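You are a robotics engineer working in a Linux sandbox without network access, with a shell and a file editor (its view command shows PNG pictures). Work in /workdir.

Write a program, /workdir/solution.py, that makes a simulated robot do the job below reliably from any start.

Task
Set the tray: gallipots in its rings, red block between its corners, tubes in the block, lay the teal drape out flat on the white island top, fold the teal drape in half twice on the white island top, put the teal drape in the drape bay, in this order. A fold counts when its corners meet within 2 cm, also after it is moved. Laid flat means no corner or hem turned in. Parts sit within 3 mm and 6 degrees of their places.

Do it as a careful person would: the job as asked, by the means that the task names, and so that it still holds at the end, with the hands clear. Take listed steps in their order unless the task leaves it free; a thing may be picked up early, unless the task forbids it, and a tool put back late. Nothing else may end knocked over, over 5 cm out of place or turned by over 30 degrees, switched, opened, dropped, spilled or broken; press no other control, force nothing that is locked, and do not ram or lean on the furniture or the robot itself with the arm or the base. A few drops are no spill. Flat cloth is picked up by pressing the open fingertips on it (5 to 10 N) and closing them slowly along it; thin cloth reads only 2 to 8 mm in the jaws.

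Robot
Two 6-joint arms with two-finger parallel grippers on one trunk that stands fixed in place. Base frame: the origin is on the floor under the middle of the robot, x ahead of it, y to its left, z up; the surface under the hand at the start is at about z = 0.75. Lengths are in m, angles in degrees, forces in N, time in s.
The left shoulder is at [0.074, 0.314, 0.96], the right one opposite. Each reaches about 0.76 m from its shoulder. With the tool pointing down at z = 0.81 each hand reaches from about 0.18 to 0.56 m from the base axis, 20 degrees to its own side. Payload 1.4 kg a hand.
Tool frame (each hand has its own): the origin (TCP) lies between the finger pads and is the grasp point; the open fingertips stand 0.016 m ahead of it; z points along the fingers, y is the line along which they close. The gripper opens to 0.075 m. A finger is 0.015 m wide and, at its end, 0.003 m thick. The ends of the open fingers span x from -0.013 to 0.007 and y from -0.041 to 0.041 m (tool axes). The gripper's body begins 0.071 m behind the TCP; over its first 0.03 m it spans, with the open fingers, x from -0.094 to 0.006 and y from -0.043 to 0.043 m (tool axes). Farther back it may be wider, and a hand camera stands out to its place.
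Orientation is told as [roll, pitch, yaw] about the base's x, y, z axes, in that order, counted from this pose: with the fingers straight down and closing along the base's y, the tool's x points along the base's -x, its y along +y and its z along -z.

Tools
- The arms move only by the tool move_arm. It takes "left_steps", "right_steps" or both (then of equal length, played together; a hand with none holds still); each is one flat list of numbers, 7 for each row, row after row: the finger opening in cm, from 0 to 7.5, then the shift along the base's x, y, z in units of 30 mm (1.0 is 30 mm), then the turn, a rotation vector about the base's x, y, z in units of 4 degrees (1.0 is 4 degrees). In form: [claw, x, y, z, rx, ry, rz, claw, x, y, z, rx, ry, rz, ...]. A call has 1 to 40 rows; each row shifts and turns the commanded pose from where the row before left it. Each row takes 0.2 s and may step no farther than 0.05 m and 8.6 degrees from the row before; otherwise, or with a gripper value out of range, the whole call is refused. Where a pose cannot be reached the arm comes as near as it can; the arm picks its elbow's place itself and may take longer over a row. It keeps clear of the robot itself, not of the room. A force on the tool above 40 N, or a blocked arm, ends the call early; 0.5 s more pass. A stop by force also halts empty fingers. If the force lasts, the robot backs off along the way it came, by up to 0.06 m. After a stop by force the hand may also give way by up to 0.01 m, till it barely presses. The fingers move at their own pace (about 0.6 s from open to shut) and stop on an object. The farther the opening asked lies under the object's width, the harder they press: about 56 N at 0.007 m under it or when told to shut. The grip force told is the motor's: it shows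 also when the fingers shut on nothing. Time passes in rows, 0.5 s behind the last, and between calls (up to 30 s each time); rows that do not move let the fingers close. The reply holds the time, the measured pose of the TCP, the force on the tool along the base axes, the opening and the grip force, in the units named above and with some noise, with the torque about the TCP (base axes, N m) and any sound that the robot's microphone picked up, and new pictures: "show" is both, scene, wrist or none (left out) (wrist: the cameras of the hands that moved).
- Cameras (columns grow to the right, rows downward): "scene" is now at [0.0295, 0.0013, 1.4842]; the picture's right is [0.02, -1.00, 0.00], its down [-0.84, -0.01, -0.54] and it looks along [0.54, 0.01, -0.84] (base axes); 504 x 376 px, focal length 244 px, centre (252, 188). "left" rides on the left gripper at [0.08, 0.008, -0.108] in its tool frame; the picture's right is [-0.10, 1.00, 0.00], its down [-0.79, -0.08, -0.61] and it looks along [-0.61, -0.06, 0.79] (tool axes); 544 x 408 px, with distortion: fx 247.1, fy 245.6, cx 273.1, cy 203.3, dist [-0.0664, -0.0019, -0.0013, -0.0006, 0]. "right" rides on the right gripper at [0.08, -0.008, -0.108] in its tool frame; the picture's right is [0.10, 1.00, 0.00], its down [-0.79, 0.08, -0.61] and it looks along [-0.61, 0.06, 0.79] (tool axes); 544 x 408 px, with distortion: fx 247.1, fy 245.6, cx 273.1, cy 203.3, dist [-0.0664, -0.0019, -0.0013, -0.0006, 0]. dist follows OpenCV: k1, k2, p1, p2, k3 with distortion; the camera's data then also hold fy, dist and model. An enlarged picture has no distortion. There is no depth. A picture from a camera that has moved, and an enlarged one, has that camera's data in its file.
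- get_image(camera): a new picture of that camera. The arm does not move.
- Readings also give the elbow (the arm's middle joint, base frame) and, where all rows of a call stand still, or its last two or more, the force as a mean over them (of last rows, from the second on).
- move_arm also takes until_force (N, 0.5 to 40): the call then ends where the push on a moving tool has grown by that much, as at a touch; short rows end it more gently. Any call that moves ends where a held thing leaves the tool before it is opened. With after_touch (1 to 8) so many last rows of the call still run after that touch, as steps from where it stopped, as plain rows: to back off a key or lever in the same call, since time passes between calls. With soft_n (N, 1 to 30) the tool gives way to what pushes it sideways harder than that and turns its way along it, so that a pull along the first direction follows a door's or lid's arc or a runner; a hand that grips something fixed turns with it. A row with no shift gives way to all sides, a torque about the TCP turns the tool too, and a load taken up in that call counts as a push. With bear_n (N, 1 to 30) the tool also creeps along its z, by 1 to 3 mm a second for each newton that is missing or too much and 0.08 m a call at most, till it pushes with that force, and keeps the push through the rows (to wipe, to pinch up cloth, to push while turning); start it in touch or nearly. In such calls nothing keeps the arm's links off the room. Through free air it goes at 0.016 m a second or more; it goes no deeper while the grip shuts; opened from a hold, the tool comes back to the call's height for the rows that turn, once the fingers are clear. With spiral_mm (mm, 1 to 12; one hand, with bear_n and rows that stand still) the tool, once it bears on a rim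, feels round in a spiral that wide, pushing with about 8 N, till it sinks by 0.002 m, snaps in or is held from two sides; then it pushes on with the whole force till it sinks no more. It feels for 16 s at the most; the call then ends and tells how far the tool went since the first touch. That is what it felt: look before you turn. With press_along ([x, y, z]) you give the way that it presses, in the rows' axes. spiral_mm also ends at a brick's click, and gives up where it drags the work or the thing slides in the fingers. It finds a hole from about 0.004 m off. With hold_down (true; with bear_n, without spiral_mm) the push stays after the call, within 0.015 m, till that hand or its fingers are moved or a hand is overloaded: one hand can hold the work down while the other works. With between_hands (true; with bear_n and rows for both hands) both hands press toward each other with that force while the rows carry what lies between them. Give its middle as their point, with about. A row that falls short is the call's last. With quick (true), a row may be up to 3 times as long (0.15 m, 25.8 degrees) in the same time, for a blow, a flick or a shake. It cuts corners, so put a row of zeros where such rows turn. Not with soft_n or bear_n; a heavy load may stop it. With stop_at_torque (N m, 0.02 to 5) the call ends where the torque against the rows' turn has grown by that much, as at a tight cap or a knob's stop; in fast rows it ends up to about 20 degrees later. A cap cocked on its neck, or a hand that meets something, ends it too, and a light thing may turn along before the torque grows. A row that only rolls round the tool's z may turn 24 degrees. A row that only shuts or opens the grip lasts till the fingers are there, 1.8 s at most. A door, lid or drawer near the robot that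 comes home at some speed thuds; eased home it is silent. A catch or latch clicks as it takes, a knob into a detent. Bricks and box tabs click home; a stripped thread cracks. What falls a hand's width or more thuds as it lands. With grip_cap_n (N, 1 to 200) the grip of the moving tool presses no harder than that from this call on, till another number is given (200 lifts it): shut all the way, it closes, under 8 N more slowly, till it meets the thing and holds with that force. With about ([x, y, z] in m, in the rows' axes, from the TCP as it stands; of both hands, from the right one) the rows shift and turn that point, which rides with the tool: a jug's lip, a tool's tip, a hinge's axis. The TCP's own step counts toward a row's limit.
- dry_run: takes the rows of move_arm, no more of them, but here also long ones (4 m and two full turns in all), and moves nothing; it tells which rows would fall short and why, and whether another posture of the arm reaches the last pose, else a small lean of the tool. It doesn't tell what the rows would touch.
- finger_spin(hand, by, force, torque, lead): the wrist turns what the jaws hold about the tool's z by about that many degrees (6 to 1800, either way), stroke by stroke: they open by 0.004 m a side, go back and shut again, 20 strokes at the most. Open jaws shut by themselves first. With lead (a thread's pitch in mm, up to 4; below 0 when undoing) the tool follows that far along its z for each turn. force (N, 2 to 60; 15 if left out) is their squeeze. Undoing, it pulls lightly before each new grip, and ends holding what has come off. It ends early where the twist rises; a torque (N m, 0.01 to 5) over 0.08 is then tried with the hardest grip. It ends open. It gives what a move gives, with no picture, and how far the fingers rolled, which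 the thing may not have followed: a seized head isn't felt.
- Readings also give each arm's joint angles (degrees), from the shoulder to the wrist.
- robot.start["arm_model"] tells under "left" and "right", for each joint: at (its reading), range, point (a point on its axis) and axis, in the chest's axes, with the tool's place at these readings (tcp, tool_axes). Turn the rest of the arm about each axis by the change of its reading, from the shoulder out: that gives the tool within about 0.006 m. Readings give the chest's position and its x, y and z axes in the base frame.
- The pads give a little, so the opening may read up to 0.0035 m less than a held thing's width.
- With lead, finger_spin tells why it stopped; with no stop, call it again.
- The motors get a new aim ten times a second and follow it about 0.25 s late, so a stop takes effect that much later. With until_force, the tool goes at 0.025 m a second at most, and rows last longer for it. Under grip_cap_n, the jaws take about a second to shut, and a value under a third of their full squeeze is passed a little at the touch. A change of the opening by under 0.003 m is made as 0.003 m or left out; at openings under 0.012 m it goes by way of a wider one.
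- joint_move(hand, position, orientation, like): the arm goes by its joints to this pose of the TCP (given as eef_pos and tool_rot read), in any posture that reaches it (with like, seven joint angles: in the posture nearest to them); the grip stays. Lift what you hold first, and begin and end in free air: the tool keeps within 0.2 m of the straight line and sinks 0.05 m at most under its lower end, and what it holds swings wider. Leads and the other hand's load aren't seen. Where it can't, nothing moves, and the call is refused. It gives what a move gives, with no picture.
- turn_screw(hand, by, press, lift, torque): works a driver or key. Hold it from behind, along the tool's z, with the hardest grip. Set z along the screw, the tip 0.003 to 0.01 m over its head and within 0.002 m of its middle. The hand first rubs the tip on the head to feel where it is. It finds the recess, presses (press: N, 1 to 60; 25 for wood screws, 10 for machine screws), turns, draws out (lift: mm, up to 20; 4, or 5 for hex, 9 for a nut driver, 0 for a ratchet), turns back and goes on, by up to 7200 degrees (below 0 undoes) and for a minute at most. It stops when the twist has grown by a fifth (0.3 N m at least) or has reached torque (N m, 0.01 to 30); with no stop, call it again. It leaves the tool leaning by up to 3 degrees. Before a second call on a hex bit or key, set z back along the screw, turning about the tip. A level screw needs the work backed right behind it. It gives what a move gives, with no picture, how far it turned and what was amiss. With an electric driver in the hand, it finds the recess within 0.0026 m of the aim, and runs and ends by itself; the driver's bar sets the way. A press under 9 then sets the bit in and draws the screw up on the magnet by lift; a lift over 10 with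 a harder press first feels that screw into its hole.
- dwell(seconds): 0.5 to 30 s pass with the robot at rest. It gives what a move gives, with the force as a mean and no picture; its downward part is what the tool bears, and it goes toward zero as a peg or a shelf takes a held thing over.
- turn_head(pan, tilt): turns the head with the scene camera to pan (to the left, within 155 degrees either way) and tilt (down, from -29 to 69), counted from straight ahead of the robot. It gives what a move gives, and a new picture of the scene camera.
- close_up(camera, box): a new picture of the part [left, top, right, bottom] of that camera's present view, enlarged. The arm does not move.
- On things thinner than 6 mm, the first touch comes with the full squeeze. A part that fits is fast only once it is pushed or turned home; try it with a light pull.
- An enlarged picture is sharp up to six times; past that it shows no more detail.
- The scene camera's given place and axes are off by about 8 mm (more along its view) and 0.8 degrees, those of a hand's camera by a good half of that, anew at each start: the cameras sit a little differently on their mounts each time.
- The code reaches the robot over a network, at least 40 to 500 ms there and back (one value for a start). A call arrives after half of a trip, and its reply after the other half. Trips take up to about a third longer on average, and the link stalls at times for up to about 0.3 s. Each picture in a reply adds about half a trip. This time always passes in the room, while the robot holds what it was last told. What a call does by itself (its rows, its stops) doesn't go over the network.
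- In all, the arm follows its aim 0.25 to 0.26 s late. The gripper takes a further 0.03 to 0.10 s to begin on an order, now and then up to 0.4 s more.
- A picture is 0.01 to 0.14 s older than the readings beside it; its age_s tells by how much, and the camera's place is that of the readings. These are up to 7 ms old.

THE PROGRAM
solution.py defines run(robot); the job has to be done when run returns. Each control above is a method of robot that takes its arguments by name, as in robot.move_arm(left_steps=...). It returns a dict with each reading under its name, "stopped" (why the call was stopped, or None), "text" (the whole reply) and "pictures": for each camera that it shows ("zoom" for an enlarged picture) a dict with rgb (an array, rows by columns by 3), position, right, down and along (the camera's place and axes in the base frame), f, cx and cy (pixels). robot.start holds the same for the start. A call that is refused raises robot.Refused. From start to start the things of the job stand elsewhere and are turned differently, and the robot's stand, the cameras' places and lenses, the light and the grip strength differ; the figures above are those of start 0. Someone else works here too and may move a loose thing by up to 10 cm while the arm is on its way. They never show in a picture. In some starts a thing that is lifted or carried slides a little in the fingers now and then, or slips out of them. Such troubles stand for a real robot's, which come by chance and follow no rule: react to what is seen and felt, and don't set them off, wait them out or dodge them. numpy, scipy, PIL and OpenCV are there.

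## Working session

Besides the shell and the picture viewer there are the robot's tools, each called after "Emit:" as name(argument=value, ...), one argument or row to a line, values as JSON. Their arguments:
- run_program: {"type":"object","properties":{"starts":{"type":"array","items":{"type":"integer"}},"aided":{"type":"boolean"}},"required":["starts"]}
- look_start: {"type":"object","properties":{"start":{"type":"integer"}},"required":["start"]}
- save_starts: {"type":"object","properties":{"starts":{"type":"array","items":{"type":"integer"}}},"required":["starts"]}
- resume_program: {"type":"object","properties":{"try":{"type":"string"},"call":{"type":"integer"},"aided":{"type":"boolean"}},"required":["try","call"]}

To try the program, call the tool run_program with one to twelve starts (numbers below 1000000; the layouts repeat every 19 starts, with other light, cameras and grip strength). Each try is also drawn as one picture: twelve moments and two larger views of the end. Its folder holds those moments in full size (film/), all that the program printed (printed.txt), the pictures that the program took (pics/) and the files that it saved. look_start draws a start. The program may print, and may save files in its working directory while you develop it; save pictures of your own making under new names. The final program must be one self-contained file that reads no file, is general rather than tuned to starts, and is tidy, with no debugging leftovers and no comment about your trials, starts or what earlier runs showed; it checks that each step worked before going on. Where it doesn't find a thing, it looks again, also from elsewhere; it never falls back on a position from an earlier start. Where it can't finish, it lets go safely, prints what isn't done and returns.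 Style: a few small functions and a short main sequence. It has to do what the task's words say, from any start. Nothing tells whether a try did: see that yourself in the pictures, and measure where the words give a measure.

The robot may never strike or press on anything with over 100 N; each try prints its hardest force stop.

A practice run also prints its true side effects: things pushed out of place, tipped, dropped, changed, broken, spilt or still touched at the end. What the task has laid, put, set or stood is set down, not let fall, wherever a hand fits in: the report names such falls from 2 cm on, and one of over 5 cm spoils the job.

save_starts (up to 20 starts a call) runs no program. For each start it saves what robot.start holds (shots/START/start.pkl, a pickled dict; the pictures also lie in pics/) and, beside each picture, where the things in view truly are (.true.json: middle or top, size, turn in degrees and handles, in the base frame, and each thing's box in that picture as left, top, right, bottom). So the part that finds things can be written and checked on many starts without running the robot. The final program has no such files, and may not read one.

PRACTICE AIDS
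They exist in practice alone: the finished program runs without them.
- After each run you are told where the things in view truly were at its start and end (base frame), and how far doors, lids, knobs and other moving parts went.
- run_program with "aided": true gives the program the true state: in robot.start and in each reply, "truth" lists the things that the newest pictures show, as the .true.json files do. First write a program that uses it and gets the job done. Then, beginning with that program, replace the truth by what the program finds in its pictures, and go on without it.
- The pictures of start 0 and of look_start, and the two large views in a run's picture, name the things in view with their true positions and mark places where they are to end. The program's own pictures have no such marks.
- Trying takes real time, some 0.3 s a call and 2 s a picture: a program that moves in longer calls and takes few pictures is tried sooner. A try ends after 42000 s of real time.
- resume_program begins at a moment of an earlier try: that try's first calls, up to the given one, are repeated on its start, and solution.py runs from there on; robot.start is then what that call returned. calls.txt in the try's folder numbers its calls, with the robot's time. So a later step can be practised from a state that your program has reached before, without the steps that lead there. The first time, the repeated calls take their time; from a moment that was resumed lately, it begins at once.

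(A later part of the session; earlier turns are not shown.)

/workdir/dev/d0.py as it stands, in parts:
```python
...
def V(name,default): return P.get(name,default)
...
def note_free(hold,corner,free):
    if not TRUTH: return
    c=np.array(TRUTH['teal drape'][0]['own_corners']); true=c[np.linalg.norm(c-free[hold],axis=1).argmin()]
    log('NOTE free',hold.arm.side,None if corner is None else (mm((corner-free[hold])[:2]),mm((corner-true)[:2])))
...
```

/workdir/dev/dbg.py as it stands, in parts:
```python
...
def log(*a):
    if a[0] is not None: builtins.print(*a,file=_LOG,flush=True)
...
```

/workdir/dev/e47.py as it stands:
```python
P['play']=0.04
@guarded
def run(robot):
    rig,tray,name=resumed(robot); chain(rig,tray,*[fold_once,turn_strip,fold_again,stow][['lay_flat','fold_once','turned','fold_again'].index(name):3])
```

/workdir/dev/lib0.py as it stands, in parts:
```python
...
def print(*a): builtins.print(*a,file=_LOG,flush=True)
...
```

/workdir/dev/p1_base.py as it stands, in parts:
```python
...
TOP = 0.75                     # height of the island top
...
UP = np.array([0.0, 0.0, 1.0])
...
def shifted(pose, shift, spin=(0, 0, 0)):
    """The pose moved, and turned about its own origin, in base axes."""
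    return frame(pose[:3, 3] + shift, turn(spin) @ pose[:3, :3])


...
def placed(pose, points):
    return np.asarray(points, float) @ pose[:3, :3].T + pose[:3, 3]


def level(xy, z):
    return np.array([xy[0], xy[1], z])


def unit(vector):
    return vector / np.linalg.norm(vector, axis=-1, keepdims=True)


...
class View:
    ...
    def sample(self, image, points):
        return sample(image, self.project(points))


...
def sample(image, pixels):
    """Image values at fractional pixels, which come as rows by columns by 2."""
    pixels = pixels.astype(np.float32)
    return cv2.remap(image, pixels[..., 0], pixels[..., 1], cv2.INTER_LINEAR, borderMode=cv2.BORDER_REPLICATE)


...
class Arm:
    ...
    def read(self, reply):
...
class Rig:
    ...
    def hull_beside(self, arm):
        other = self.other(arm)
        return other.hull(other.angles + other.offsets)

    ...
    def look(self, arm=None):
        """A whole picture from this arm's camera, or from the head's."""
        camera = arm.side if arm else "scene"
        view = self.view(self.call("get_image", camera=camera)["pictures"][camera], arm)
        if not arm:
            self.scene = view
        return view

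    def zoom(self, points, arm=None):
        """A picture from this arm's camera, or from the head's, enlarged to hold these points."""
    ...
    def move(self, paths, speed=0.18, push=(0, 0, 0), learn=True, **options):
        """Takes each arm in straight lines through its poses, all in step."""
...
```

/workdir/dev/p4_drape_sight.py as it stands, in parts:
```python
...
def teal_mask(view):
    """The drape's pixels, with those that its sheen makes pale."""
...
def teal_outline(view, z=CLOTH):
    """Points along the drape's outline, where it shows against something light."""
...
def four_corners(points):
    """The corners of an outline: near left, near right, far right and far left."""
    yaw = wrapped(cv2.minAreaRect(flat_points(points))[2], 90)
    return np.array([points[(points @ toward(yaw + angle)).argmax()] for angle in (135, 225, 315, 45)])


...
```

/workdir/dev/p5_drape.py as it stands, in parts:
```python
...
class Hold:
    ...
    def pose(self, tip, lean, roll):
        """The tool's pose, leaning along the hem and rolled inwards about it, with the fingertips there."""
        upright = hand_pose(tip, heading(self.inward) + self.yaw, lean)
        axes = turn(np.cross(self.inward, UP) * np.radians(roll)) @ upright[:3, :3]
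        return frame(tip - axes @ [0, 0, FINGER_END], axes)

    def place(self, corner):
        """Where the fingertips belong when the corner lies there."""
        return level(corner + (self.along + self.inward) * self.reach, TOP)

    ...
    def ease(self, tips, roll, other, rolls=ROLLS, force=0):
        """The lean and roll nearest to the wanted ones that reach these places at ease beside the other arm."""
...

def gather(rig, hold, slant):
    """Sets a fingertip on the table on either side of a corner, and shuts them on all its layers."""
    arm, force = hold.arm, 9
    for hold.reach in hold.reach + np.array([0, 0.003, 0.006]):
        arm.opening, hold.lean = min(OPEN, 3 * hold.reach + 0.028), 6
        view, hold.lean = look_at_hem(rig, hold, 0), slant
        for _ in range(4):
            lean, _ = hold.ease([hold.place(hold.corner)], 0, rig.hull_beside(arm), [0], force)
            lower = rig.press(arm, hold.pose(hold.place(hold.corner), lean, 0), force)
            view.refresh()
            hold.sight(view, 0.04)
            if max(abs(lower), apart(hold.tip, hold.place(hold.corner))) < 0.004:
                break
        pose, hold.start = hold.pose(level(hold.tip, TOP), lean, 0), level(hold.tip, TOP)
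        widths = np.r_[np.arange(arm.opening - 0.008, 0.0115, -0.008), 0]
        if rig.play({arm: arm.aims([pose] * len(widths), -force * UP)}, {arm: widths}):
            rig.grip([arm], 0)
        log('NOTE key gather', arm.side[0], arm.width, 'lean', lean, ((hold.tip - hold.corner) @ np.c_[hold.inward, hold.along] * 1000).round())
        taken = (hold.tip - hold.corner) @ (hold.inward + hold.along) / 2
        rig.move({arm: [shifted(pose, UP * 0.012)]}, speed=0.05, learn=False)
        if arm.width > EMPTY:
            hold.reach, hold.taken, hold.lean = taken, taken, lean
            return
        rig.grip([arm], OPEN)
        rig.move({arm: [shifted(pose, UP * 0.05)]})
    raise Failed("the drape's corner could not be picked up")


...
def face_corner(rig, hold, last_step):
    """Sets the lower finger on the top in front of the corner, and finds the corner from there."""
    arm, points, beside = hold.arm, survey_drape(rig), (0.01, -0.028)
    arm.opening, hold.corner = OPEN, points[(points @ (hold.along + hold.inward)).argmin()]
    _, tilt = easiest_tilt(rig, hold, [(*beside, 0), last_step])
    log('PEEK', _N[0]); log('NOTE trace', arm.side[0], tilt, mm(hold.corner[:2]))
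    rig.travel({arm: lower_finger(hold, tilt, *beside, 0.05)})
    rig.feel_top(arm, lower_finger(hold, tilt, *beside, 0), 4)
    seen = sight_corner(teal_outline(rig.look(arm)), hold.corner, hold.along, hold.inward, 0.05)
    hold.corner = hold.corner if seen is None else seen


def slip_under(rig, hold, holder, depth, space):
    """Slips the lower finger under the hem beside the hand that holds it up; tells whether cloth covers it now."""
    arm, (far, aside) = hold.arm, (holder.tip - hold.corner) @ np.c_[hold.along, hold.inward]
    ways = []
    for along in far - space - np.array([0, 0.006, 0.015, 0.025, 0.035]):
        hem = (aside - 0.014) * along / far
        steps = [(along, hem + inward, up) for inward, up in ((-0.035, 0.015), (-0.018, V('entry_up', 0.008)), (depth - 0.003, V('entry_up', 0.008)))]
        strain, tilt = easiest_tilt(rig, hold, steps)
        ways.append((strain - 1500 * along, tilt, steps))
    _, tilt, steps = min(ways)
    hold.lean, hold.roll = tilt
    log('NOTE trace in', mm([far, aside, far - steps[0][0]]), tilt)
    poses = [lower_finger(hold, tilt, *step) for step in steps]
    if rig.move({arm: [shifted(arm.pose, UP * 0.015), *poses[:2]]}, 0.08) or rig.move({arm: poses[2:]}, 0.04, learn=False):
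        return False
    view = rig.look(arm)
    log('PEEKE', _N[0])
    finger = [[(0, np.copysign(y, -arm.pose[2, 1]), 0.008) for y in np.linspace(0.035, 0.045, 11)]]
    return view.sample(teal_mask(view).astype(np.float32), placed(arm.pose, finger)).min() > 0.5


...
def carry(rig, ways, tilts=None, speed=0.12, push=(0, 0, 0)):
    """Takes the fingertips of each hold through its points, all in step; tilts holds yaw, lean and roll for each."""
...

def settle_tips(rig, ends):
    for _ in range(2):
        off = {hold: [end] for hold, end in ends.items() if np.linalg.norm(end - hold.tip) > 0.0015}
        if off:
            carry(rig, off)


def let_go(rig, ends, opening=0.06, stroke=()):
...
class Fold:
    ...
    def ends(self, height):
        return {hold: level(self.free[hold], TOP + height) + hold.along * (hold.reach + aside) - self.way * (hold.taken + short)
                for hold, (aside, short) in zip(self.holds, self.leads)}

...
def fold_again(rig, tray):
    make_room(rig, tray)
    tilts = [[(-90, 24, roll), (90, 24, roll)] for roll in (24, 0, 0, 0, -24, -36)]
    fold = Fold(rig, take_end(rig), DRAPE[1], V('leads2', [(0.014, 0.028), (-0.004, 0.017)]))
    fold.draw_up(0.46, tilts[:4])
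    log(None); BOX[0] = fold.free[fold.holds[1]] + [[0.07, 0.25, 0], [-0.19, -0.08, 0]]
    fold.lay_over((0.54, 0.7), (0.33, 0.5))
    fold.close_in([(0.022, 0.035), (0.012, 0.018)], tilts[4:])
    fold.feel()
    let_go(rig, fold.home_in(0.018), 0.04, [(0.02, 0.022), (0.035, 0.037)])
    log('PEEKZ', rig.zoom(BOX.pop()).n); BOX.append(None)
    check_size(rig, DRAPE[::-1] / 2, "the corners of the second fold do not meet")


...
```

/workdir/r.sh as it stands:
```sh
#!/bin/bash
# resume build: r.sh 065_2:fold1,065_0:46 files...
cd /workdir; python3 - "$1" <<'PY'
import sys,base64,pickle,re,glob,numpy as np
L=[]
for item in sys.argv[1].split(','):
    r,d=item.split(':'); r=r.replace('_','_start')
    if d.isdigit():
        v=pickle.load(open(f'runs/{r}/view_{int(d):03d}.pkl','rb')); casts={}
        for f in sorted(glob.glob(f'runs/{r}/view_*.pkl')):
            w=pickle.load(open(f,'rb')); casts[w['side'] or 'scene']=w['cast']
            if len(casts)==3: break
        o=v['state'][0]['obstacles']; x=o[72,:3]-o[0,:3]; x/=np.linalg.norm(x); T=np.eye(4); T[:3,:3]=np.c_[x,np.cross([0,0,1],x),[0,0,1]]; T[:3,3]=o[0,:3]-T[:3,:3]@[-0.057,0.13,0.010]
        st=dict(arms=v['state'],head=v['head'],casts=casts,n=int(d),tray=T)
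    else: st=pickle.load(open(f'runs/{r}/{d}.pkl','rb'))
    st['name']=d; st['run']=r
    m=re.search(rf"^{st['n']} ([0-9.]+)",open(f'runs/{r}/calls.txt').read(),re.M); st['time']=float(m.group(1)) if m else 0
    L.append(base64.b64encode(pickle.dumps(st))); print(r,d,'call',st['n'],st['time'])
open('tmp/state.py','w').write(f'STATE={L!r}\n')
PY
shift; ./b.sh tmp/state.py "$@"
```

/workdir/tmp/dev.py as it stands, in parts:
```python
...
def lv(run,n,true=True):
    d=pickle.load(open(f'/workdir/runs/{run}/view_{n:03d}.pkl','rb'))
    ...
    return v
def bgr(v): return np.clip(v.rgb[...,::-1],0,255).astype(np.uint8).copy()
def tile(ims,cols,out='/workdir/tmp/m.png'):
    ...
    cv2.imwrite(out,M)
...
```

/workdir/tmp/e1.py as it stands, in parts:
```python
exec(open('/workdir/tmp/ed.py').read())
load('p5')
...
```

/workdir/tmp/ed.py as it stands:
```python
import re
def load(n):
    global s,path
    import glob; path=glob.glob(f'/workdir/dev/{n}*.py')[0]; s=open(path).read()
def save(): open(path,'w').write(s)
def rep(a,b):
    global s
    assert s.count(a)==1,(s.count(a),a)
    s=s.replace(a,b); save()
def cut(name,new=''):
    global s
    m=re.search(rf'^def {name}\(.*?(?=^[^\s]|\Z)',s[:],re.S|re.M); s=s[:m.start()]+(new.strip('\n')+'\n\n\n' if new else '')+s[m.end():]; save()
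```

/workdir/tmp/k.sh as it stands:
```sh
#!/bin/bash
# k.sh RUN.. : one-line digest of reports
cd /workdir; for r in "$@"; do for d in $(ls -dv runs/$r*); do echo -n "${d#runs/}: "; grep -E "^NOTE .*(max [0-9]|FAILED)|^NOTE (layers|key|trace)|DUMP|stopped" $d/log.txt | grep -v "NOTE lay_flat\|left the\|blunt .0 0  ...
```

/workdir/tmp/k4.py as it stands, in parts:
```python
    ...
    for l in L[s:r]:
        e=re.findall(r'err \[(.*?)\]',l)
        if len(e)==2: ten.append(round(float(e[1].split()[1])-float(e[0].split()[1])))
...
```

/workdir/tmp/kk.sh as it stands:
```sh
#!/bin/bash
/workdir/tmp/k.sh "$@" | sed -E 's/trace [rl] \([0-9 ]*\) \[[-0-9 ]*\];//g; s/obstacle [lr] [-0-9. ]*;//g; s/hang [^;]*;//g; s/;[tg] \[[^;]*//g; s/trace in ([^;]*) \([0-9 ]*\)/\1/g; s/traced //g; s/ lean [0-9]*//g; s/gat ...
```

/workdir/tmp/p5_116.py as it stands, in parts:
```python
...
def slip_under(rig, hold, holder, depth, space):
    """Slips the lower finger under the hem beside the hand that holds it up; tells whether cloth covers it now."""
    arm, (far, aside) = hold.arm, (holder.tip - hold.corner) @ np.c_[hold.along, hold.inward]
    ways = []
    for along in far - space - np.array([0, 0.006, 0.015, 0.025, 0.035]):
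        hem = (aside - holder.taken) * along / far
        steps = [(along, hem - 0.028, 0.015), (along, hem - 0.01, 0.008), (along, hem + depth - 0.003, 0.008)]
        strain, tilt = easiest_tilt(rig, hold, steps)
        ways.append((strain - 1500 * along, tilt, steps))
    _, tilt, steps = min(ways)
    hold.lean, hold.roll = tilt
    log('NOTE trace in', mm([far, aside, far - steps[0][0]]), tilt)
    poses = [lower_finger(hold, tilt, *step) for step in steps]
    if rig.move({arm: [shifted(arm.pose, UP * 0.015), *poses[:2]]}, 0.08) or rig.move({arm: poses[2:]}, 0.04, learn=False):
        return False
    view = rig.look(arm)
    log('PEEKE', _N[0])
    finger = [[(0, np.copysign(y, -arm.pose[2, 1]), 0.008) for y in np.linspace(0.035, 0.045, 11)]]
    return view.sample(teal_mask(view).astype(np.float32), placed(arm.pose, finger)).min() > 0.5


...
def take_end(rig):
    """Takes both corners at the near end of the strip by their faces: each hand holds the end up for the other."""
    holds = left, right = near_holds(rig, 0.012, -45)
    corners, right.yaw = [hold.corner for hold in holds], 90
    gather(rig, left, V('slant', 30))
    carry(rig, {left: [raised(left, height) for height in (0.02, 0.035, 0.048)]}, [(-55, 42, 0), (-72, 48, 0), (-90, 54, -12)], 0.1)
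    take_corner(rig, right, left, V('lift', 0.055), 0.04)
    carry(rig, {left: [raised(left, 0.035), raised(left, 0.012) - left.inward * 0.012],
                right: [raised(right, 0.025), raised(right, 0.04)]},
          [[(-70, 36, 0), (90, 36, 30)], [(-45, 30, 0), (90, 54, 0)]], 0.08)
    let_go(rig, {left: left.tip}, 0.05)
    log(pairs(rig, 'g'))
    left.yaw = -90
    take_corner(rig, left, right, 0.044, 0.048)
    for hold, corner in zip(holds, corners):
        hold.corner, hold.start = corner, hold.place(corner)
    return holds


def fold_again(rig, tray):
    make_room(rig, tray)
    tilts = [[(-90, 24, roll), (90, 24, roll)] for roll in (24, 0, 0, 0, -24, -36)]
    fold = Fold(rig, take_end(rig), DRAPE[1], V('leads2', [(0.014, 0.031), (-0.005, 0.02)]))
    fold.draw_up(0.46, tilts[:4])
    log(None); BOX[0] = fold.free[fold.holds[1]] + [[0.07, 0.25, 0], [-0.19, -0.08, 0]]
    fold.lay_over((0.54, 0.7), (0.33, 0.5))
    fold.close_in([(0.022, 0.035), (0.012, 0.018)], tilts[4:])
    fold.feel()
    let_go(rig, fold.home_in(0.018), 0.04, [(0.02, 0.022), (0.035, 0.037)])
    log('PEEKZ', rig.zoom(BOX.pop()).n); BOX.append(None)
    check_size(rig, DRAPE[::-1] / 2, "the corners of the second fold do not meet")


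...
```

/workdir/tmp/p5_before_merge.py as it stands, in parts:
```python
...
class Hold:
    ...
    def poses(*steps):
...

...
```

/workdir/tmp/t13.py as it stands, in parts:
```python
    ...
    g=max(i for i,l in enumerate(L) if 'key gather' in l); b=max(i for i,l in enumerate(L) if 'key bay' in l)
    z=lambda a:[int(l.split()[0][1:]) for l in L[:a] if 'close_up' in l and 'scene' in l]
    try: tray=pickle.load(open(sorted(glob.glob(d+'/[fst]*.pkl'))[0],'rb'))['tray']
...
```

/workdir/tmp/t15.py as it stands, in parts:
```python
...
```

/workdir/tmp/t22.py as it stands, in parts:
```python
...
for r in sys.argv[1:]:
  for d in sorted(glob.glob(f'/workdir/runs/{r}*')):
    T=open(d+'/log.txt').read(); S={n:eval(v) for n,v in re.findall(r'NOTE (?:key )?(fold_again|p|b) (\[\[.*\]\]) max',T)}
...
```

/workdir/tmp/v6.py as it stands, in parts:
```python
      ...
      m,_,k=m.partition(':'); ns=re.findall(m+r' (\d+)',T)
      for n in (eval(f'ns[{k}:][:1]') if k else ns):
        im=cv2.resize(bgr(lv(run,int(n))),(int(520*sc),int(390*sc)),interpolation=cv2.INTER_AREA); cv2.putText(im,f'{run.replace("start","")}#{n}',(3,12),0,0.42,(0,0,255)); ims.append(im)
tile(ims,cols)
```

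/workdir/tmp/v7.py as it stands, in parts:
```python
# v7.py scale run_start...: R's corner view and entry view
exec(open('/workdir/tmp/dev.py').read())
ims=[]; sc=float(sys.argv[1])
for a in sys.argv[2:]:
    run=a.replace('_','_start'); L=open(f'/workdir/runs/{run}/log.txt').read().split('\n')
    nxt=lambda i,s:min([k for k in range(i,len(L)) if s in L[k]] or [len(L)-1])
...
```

View /workdir/tmp/m.png

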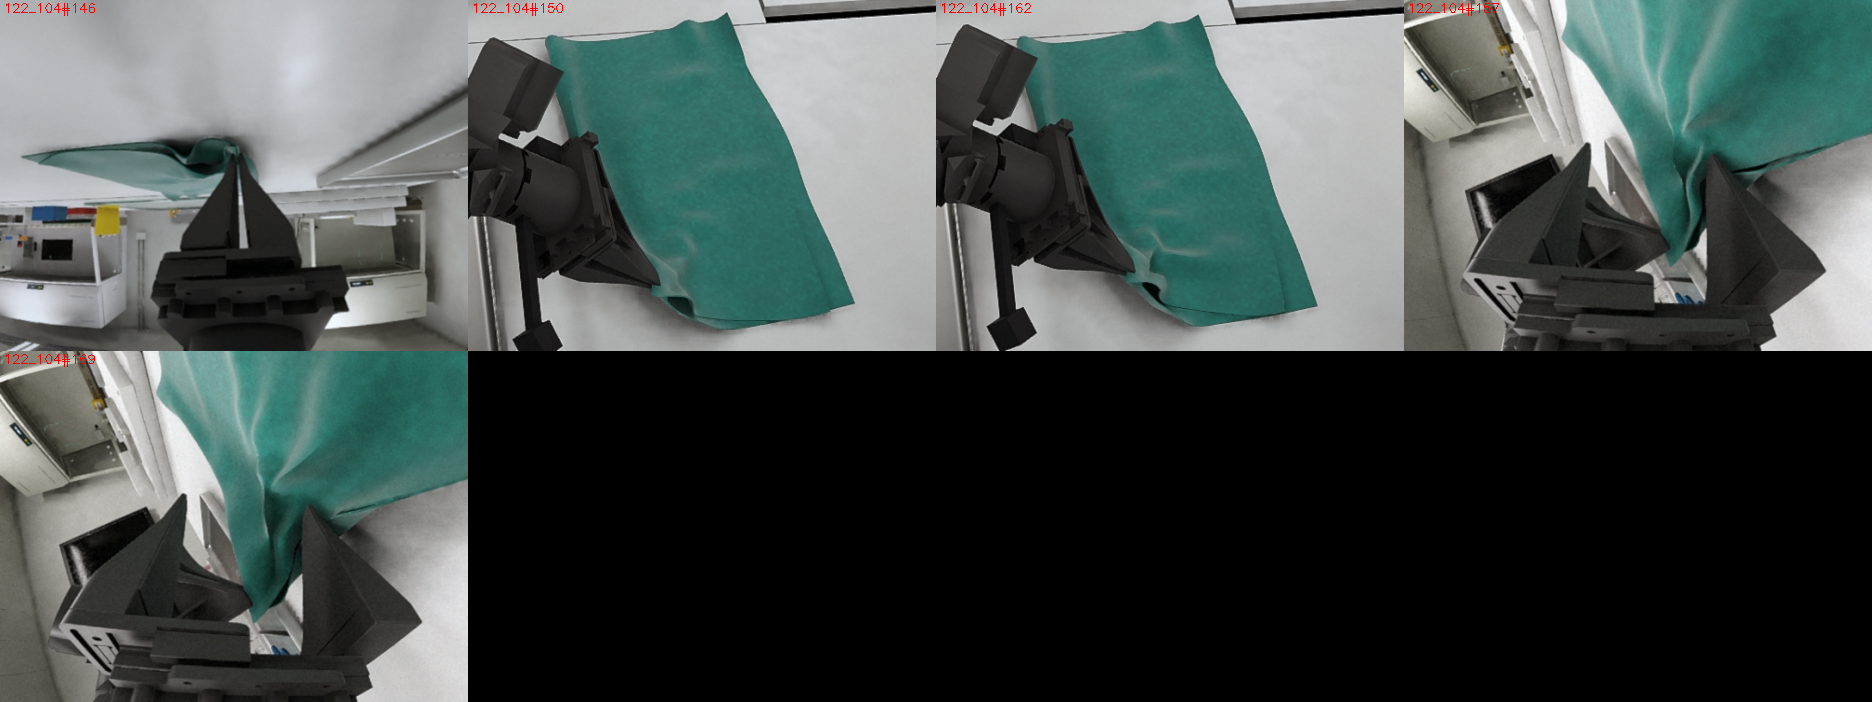

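```bash
cd /workdir; cp tmp/p5_116.py dev/p5_drape.py; python3 - <<'EOF'
exec(open('tmp/ed.py').read())
load('p5')
rep('''(along, hem - 0.028, 0.015), (along, hem - 0.01, 0.008)''','''(along, hem - 0.038, 0.015), (along, hem - 0.02, 0.008)''')
cut('settle_tips','''
def settle_tips(rig, ends):
    for _ in range(2):
        off = {hold: [end] for hold, end in ends.items() if np.linalg.norm(end - hold.tip) > 0.0015}
        if off:
            carry(rig, off)
''')
rep("[(0.014, 0.031), (-0.005, 0.02)]","[(0.014, 0.028), (-0.004, 0.017)]")
rep("def gather(rig, hold, slant):","def gather(rig, hold, slant, roll=0):")
rep("hold.ease([hold.place(hold.corner)], 0, rig.hull_beside(arm), [0], force)","hold.ease([hold.place(hold.corner)], roll, rig.hull_beside(arm), [roll], force)")
rep("hold.pose(hold.place(hold.corner), lean, 0)","hold.pose(hold.place(hold.corner), lean, roll)")
rep("hold.pose(level(hold.tip, TOP), lean, 0)","hold.pose(level(hold.tip, TOP), lean, roll)")
rep('''        widths = np.r_[np.arange(arm.opening - 0.008''','''        log(V('peek_gather', 0) and log('PEEKG', rig.zoom(placed(arm.pose, [[0, 0.05, 0.04], [0, -0.05, 0]]), arm).n) or None)
        widths = np.r_[np.arange(arm.opening - 0.008''')
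rep('''        taken = (hold.tip - hold.corner) @ (hold.inward + hold.along) / 2
''','''        log(V('peek_gather', 0) and log('PEEKG', rig.zoom(placed(arm.pose, [[0, 0.05, 0.04], [0, -0.05, 0]]), arm).n) or None)
        taken = (hold.tip - hold.corner) @ (hold.inward + hold.along) / 2
''')
rep("gather(rig, left, V('slant', 30))","gather(rig, left, V('slant', 30), V('gather_roll', 3))")
rep("[(-55, 42, 0), (-72, 48, 0), (-90, 54, -12)]","V('wind', [(-55, 42, 0), (-72, 48, 0), (-90, 54, -12)])")
rep("V('lift', 0.055), 0.04)","V('lift', 0.055), V('space', 0.04))")
rep('''    if rig.move({arm: [shifted(arm.pose, UP * 0.015), *poses[:2]]}, 0.08) or rig.move({arm: poses[2:]}, 0.04, learn=False):
        return False
''','''    if rig.move({arm: [shifted(arm.pose, UP * 0.015), *poses[:2]]}, 0.08):
        return False
    log(V('peek_gather', 0) and log('PEEKB', rig.look(arm).n) or None)
    if rig.move({arm: poses[2:]}, 0.04, learn=False):
        return False
''')
EOF
cat > dev/e50.py <<'EOF'
P.update(play=0.04,peek_gather=1)
class Done(Exception): pass
_take=take_corner
def take_corner(rig,hold,*a):
    try: _take(rig,hold,*a)
    except Slipped: pass
    raise Done()
EOF
./r.sh 116_100:turned,116_110:turned,116_104:turned,116_111:turned,116_82:turned,116_98:turned,116_113:turned,116_108:turned dev/d0.py dev/e47.py dev/e50.py | tail -1
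```

```text
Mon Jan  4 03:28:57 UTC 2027
```

Emit:
resume_program(
  try="116_start104",
  call=103,
  aided=true,
)

```text
start 104: the program ran to its end; ended at 309 s after 61 calls; force stops 0; side effects: et drape is still touched; picture: runs/123_start104/film.png
truly, at the start (base frame, m): steel gallipot middle [0.295, 0.306, 0.765], turned -78.0 degrees; steel gallipot middle [0.361, 0.283, 0.765], turned -91.0 degrees; red tube block middle [0.435, 0.279, 0.764], turned -99.0 degrees; flushing tube middle [0.529, 0.255, 0.794], turned -75.0 degrees; flushing tube middle [0.571, 0.266, 0.794], turned -75.0 degrees; teal drape middle [0.462, -0.344, 0.756], its own corners [[0.314, -0.248, 0.751], [0.423, -0.584, 0.751], [0.583, -0.43, 0.751], [0.482, -0.108, 0.751]], 48% lying open; white island top top [0.475, -0.265, 0.75], turned -90.0 degrees; drape bay top [0.486, 0.08, 0.754], turned -90.0 degrees; transfer tray middle [0.428, 0.08, 0.76], turned -90.0 degrees; island labels drawer middle [0.36, 0.015, 0.617], slid to 0.0 (shut 0.0, open 0.361); white tube stand middle [0.55, 0.261, 0.763], turned -75.0 degrees
truly, at the end (base frame, m): teal drape middle [0.58, -0.236, 0.761], its own corners [[0.751, -0.337, 0.768], [0.406, -0.275, 0.759], [0.398, -0.326, 0.752], [0.756, -0.34, 0.751]], 48% lying open; white island top top [0.475, -0.265, 0.75], turned -90.0 degrees; drape bay top [0.486, 0.08, 0.754], turned -90.0 degrees; transfer tray middle [0.428, 0.08, 0.76], turned -90.0 degrees; island labels drawer middle [0.36, 0.015, 0.617], slid to 0.0 (shut 0.0, open 0.361); island denuding drawer middle [0.36, -0.595, 0.617], slid to 0.0 (shut 0.0, open 0.361); island fourth cable flap middle [0.808, -0.112, 0.742], turned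 to -0.0 degrees (shut 0.0, open 95.0)
truly, parts that move: island labels drawer slides from 0 (shut) to 361 (open) mm: 0 at the start, 0 to 0 on the way, 0 at the end; island denuding drawer slides from 0 (shut) to 361 (open) mm: 0 at the start, 0 to 0 on the way, 0 at the end; island fourth cable flap turns from 0 (shut) to 95 (open) degrees: -0 at the start, -0 to -0 on the way, -0 at the end; island third cable flap turns from 0 (shut) to 95 (open) degrees: -0 at the start, -0 to -0 on the way, -0 at the end; island blocks drawer slides from 0 (shut) to 361 (open) mm: 0 at the start, 0 to 0 on the way, 0 at the end
```

Emit:
resume_program(
  try="116_start110",
  call=111,
  aided=true,
)

```text
start 110: the program ran to its end; ended at 289 s after 41 calls; force stops 0; side effects: et drape is still touched; picture: runs/124_start110/film.png
truly, at the start (base frame, m): steel gallipot middle [0.284, 0.257, 0.765], turned -91.0 degrees; steel gallipot middle [0.36, 0.287, 0.765], turned 32.0 degrees; red tube block middle [0.437, 0.266, 0.764], turned -104.0 degrees; flushing tube middle [0.498, 0.283, 0.794], turned -99.0 degrees; flushing tube middle [0.542, 0.276, 0.794], turned -99.0 degrees; teal drape middle [0.414, -0.339, 0.756], its own corners [[0.265, -0.245, 0.751], [0.379, -0.579, 0.751], [0.537, -0.422, 0.751], [0.43, -0.102, 0.751]], 48% lying open; white island top top [0.475, -0.265, 0.75], turned -90.0 degrees; drape bay top [0.486, 0.08, 0.754], turned -90.0 degrees; transfer tray middle [0.428, 0.08, 0.76], turned -90.0 degrees; island labels drawer middle [0.36, 0.015, 0.617], slid to 0.0 (shut 0.0, open 0.361); white tube stand middle [0.52, 0.279, 0.763], turned -99.0 degrees
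truly, at the end (base frame, m): teal drape middle [0.577, -0.249, 0.761], its own corners [[0.741, -0.355, 0.775], [0.401, -0.329, 0.78], [0.396, -0.317, 0.781], [0.742, -0.366, 0.751]], 47% lying open; white island top top [0.475, -0.265, 0.75], turned -90.0 degrees; drape bay top [0.486, 0.08, 0.754], turned -90.0 degrees; transfer tray middle [0.428, 0.08, 0.76], turned -90.0 degrees; island labels drawer middle [0.36, 0.015, 0.617], slid to 0.0 (shut 0.0, open 0.361); island denuding drawer middle [0.36, -0.595, 0.617], slid to 0.0 (shut 0.0, open 0.361); island fourth cable flap middle [0.808, -0.112, 0.742], turned to -0.0 degrees (shut 0.0, open 95.0); island blocks drawer middle [0.352, -0.595, 0.428], slid to 0.0 (shut 0.0, open 0.361)
truly, parts that move: island labels drawer slides from 0 (shut) to 361 (open) mm: 0 at the start, 0 to 0 on the way, 0 at the end; island denuding drawer slides from 0 (shut) to 361 (open) mm: 0 at the start, 0 to 0 on the way, 0 at the end; island fourth cable flap turns from 0 (shut) to 95 (open) degrees: -0 at the start, -0 to -0 on the way, -0 at the end; island third cable flap turns from 0 (shut) to 95 (open) degrees: -0 at the start, -0 to -0 on the way, -0 at the end; island blocks drawer slides from 0 (shut) to 361 (open) mm: 0 at the start, 0 to 0 on the way, 0 at the end
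```

```bash
cd /workdir && tmp/kk.sh 123; tmp/kk.sh 124; python3 tmp/t15.py 123 124; python3 tmp/v6.py 4 0.9 PEEKG,PEEKB:0,PEEKE:0 123 124
```

```text
123_104: G 2 [10. 17.];[175 46 40];r 2;missed;[172 50 40];r 17;missed;FAILED Done() fold_again 1832 take_end 1816 take_corner 2072;
124_110: G 22 [ 4. 25.];[161 41 40];r 25;FAILED Done() fold_again 1832 take_end 1816 take_corner 2072;
123_104 [175,46,40](42,54) 3,0,11 | 0,12,9 | 3,13,12 | 0,17,8 | -1,19,1   C: -15,24 | -11,45 | -5,19
124_110 [161,41,40](42,54) 7,-3,15 | 6,-8,10 | 5,-12,7 | 8,-9,4 | 4,-12,-1   C: -16,24 | -15,27 | -10,19
```

View /workdir/tmp/m.png

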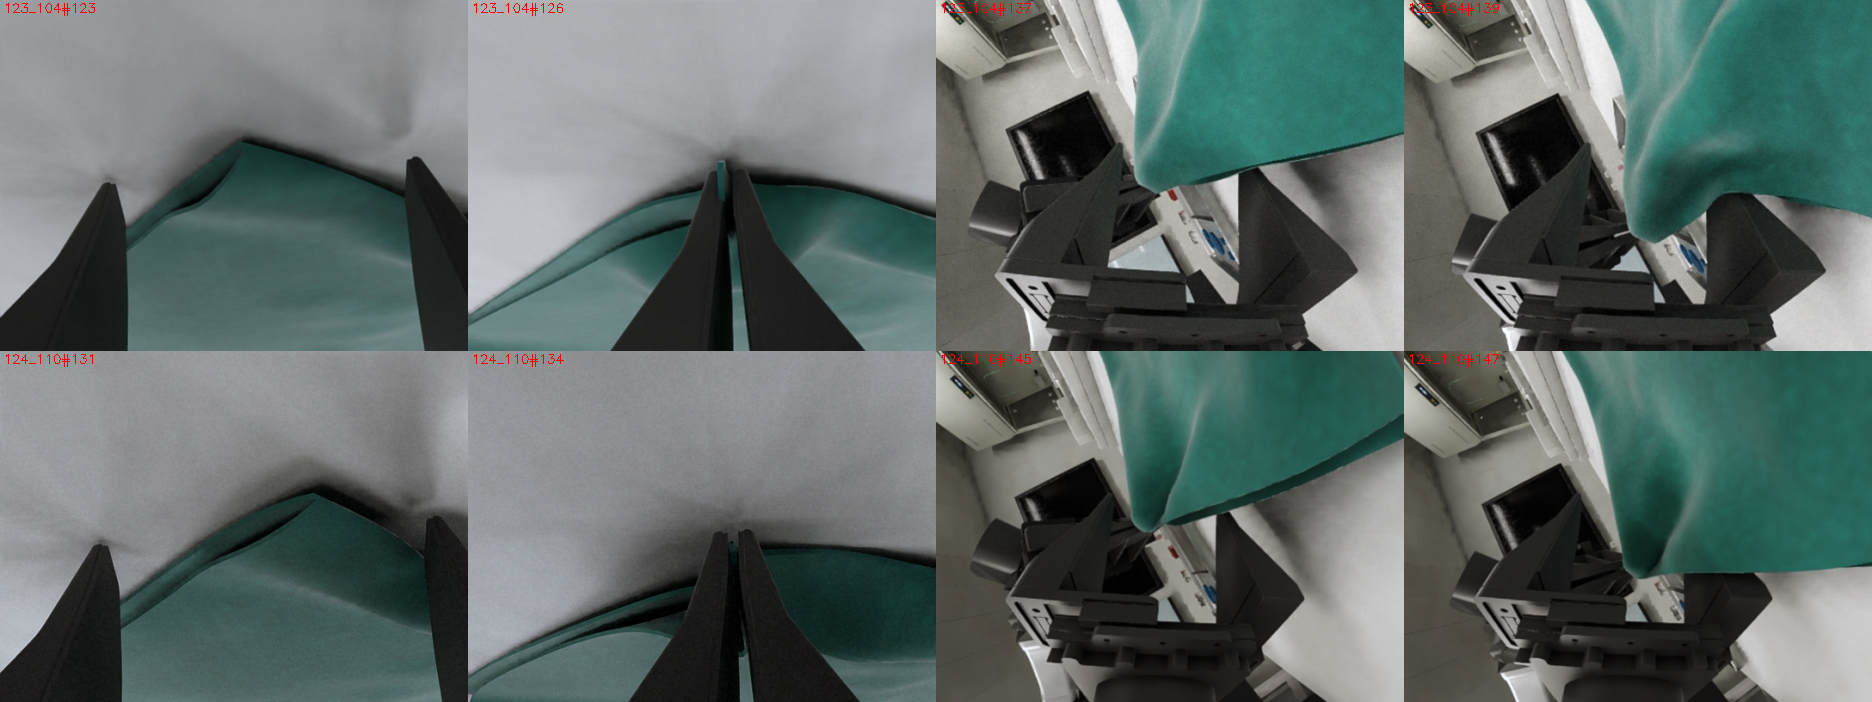

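```bash
cd /workdir && cat > tmp/t24.py <<'EOF'
# hem as the head sees it at the entry, the entry's aim, the cover of the finger
exec(open('/workdir/tmp/dev.py').read())
import re
f=lambda v:','.join(str(int(round(x*1000))) for x in v)
def cover(v):
    T=v.d['tool']; m=teal_mask(v).astype(np.float32); s=np.copysign(1,-T[2,1])
    zs=np.arange(0.015,-0.04,-0.001); c=v.sample(m,placed(T,[[(0.003,s*0.039,z) for z in zs]]))[0]>0.5
    return int(np.argmin(c)) if not c.all() else 55
side=sys.argv[1]
for r in sys.argv[2:]:
  for d in sorted(glob.glob(f'/workdir/runs/{r}*')):
    L=open(d+'/log.txt').read().split('\n'); run=d.split('/')[-1]
    nxt=lambda i,s:min([k for k in range(i,len(L)) if s in L[k]] or [len(L)-1])
    g=nxt(0,'key gather'); t=nxt(0,'NOTE trace '+side)
    try: ns=[max(int(l.split()[0][1:]) for l in L[:g] if 'close_up' in l and 'scene' in l),int(L[t-1].split()[1])]+[int(L[nxt(t,k)].split()[1]) for k in('PEEKE','PEEKW')]
    except Exception: continue
    V_=[lv(run,n) for n in ns]; cs=[np.array(v.d['truth']['teal drape'][0]['own_corners']) for v in V_]
    c4=four_corners(teal_outline(V_[0])); way=unit([-1,-1,1,1]@c4); along=np.cross(UP,way)*(1 if side=='r' else -1)
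    pts=teal_outline(V_[1]); c=pts[(pts@(along+way)).argmin()]; a,i=((pts-c)@np.c_[along,way]).T
    far,aside,space=eval(re.search(r'\[.*?\]',L[nxt(t,'trace in')])[0]); tk=np.array(re.search(r'\[(.*?)\]',L[g])[1].split(),float)
    aim=(aside-(tk.mean() if side=='r' else 14))*(far-space)/far+25
    hem=[i[(np.abs(a-x)<0.005)&(i<0.08)].min(initial=0.099) for x in (0.03,0.06,0.09,(far-space)/1000)]
    print(run.replace('start',''),'G',L[g].split()[4][4:],tk.astype(int),'far',far,space,'hem',f(hem),'aim',round(aim),'over',round(aim-hem[3]*1000),'cover',cover(V_[2]),'dBC',f([(c[1]-c[2]-cs[0][1]+cs[0][2])[1] for c in cs[1:]]),'Cpush',f((cs[2][2]-cs[1][2])[:2]),'w',L[nxt(t,'traced')].split()[-1][4:])
EOF
python3 tmp/t24.py r 105 106 112 116 123 124
```

```text
105_76 G 26 [ 9 11] far 180 40 hem -1,2,13,27 aim 46 over 19 cover 51 dBC 2,0,-4 Cpush 0,5 w 26
105_77 G 32 [14 12] far 152 40 hem -12,-11,-5,5 aim 44 over 39 cover 32 dBC -1,-4,-3 Cpush 3,10 w 25
105_78 G 25 [10 13] far 167 40 hem -1,1,11,28 aim 46 over 18 cover 47 dBC 5,2,4 Cpush 1,9 w 25
105_79 G 24 [11 19] far 166 40 hem 0,2,7,15 aim 61 over 45 cover 38 dBC 10,11,9 Cpush 3,9 w 18
105_80 G 22 [14 13] far 170 46 hem -2,-1,6,15 aim 42 over 27 cover 52 dBC 3,1,3 Cpush 4,10 w 25
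105_81 G 26 [11 14] far 161 40 hem 0,5,15,28 aim 52 over 25 cover 28 dBC 1,-1,-1 Cpush 4,12 w 26
105_82 G 25 [11 12] far 173 40 hem -2,0,6,28 aim 45 over 16 cover 45 dBC 10,60,64 Cpush 0,10 w 17
105_83 G 22 [10 12] far 172 40 hem -1,1,8,23 aim 46 over 23 cover 40 dBC 6,3,8 Cpush 1,7 w 26
105_84 G 31 [13 12] far 161 40 hem -1,1,8,21 aim 40 over 19 cover 36 dBC 4,2,2 Cpush 2,10 w 26
105_85 G 23 [12  8] far 168 40 hem 0,3,13,32 aim 50 over 18 cover 44 dBC 4,3,5 Cpush 2,5 w 26
105_86 G 23 [ 8 14] far 176 40 hem -1,5,15,34 aim 47 over 13 cover 52 dBC 8,30,32 Cpush 0,7 w 2
105_87 G 19 [ 9 11] far 169 40 hem -4,-3,6,22 aim 46 over 24 cover 48 dBC 2,1,-1 Cpush 0,4 w 26
106_76 G 22 [10 15] far 173 46 hem -3,-4,-2,7 aim 44 over 37 cover 18 dBC 5,12,2 Cpush 0,10 w 56
106_79 G 35 [13 17] far 160 40 hem -1,1,8,20 aim 47 over 27 cover 36 dBC 0,-2,0 Cpush 4,22 w 24
106_82 G 25 [11 12] far 161 40 hem -1,9,99,99 aim 46 over -53 cover 41 dBC 6,32,32 Cpush 0,8 w 22
106_84 G 23 [ 9 12] far 171 40 hem -4,-6,-5,8 aim 38 over 31 cover 31 dBC 10,7,17 Cpush 0,17 w 26
106_85 G 32 [13  7] far 164 40 hem -1,1,12,34 aim 45 over 10 cover 45 dBC 3,-1,-1 Cpush 1,8 w 26
106_86 G 23 [ 8 14] far 176 40 hem -5,-7,-6,14 aim 40 over 27 cover 42 dBC 10,5,11 Cpush -2,15 w 27
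106_88 G 26 [ 8 10] far 161 40 hem -1,2,10,23 aim 44 over 21 cover 36 dBC 4,0,4 Cpush 2,11 w 26
106_89 G 22 [10 11] far 166 40 hem -3,-3,0,9 aim 43 over 34 cover 40 dBC 5,3,11 Cpush -1,12 w 24
106_90 G 24 [ 9 11] far 174 40 hem -4,-3,6,19 aim 42 over 23 cover 55 dBC 9,7,9 Cpush -1,9 w 25
106_91 G 24 [ 6 13] far 174 40 hem -1,2,7,19 aim 41 over 22 cover 47 dBC 3,2,1 Cpush 1,7 w 24
106_93 G 2 [10 11] far 169 40 hem 1,5,16,30 aim 45 over 15 cover 43 dBC -2,-6,-1 Cpush 1,10 w 26
112_100 G 24 [10 11] far 163 40 hem 1,8,21,37 aim 53 over 15 cover 53 dBC 3,2,1 Cpush 0,3 w 24
112_101 G 4 [ 7 13] far 168 40 hem 2,10,26,40 aim 49 over 8 cover 47 dBC 13,15,15 Cpush 1,6 w 25
112_102 G 26 [ 6 13] far 169 40 hem 0,4,14,33 aim 51 over 17 cover 27 dBC 9,19,18 Cpush 3,12 w 26
112_103 G 26 [12  7] far 158 40 hem 2,13,29,49 aim 49 over 0 cover 42 dBC -1,-2,-3 Cpush 1,6 w 26
112_104 G 2 [ 9 10] far 181 40 hem -2,2,15,33 aim 43 over 10 cover 55 dBC 14,14,12 Cpush 0,1 w 24
112_105 G 27 [14 16] far 178 40 hem 0,3,11,36 aim 51 over 15 cover 42 dBC 16,17,18 Cpush 1,8 w 25
112_94 G 22 [ 8 13] far 183 40 hem 1,5,17,36 aim 52 over 16 cover 55 dBC 12,11,11 Cpush 0,2 w 26
112_95 G 27 [14 16] far 168 40 hem 3,12,28,48 aim 53 over 5 cover 55 dBC 8,11,13 Cpush 0,3 w 25
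112_96 G 22 [ 8 12] far 181 40 hem 1,6,17,37 aim 55 over 18 cover 55 dBC 8,8,6 Cpush 0,3 w 25
112_97 G 33 [13 10] far 164 46 hem 0,6,18,31 aim 47 over 16 cover 35 dBC 6,4,5 Cpush 2,9 w 26
112_98 G 32 [ 6 11] far 167 40 hem 2,7,16,30 aim 59 over 29 cover 32 dBC -1,33,39 Cpush 0,0 w 2
116_100 G 32 [20 13] far 145 40 hem 3,15,51,66 aim 49 over -17 cover 24 dBC 17,36,33 Cpush 11,18 w 21
116_104 G 2 [13 10] far 173 40 hem 0,6,14,32 aim 49 over 17 cover 42 dBC 8,24,7 Cpush -1,2 w 17
116_106 G 22 [12 12] far 176 40 hem -1,5,21,38 aim 46 over 8 cover 52 dBC 18,18,19 Cpush 0,2 w 26
116_107 G 32 [10 15] far 162 40 hem 0,11,25,43 aim 46 over 4 cover 49 dBC 5,4,5 Cpush 1,2 w 25
116_108 G 29 [10 12] far 152 40 hem -6,4,16,29 aim 54 over 25 cover 48 dBC 2,2,2 Cpush 4,19 w 25
116_109 G 24 [ 7 14] far 174 40 hem 0,3,11,29 aim 53 over 24 cover 45 dBC 10,9,10 Cpush 2,12 w 24
116_110 G 25 [ 8 13] far 168 40 hem 2,10,21,44 aim 51 over 7 cover 36 dBC 3,31,35 Cpush 2,15 w 18
116_111 G 32 [16 12] far 162 40 hem 1,6,17,38 aim 54 over 17 cover 17 dBC 8,6,6 Cpush 7,18 w 28
116_112 G 24 [10 10] far 170 40 hem 1,10,23,50 aim 49 over -1 cover 52 dBC 8,9,11 Cpush 0,2 w 24
116_113 G 38 [10 13] far 158 40 hem 4,16,33,58 aim 52 over -7 cover 32 dBC -1,-1,0 Cpush 4,23 w 26
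116_82 G 28 [12 16] far 174 40 hem 0,14,27,42 aim 47 over 6 cover 55 dBC 4,5,0 Cpush 0,2 w 25
116_98 G 32 [ 6 15] far 160 40 hem 1,7,23,51 aim 61 over 10 cover 37 dBC 5,5,10 Cpush 7,23 w 24
123_104 G 2 [10 17] far 175 40 hem 1,6,14,36 aim 50 over 14 cover 37 dBC 12,13,19 Cpush 4,21 w 2
124_110 G 22 [ 4 25] far 161 40 hem -9,3,16,31 aim 45 over 14 cover 55 dBC -5,-9,-9 Cpush 1,3 w 25
```

```bash
cd /workdir && cat > tmp/v8.py <<'EOF'
# v8.py cols scale marker runs: crops round the fingers
exec(open('/workdir/tmp/dev.py').read())
import re
ims=[]; cols,sc=int(sys.argv[1]),float(sys.argv[2])
for a in sys.argv[4:]:
  for d in sorted(glob.glob('/workdir/runs/'+(a.replace('_','_start') if '_' in a else a+'*'))):
    run=d.split('/')[-1]; T=open(d+'/log.txt').read()
    for m in sys.argv[3].split(','):
      m,_,k=m.partition(':'); ns=re.findall(m+r' (\d+)',T)
      for n in (eval(f'ns[{k}:][:1]') if k else ns):
        im=cv2.resize(bgr(lv(run,int(n)))[40:320,100:480],None,fx=sc,fy=sc,interpolation=cv2.INTER_CUBIC); im=(255*(im/255)**0.7).astype(np.uint8); cv2.putText(im,f'{run.replace("start","")}#{n}',(3,12),0,0.42,(0,0,255)); ims.append(im)
tile(ims,cols)
EOF
python3 tmp/v8.py 4 1.15 PEEKE:0 105_82 105_86 106_82 112_98 116_110 116_104 116_113 116_98 116_111 116_108 112_102 106_76
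```

```text
(no output)
```

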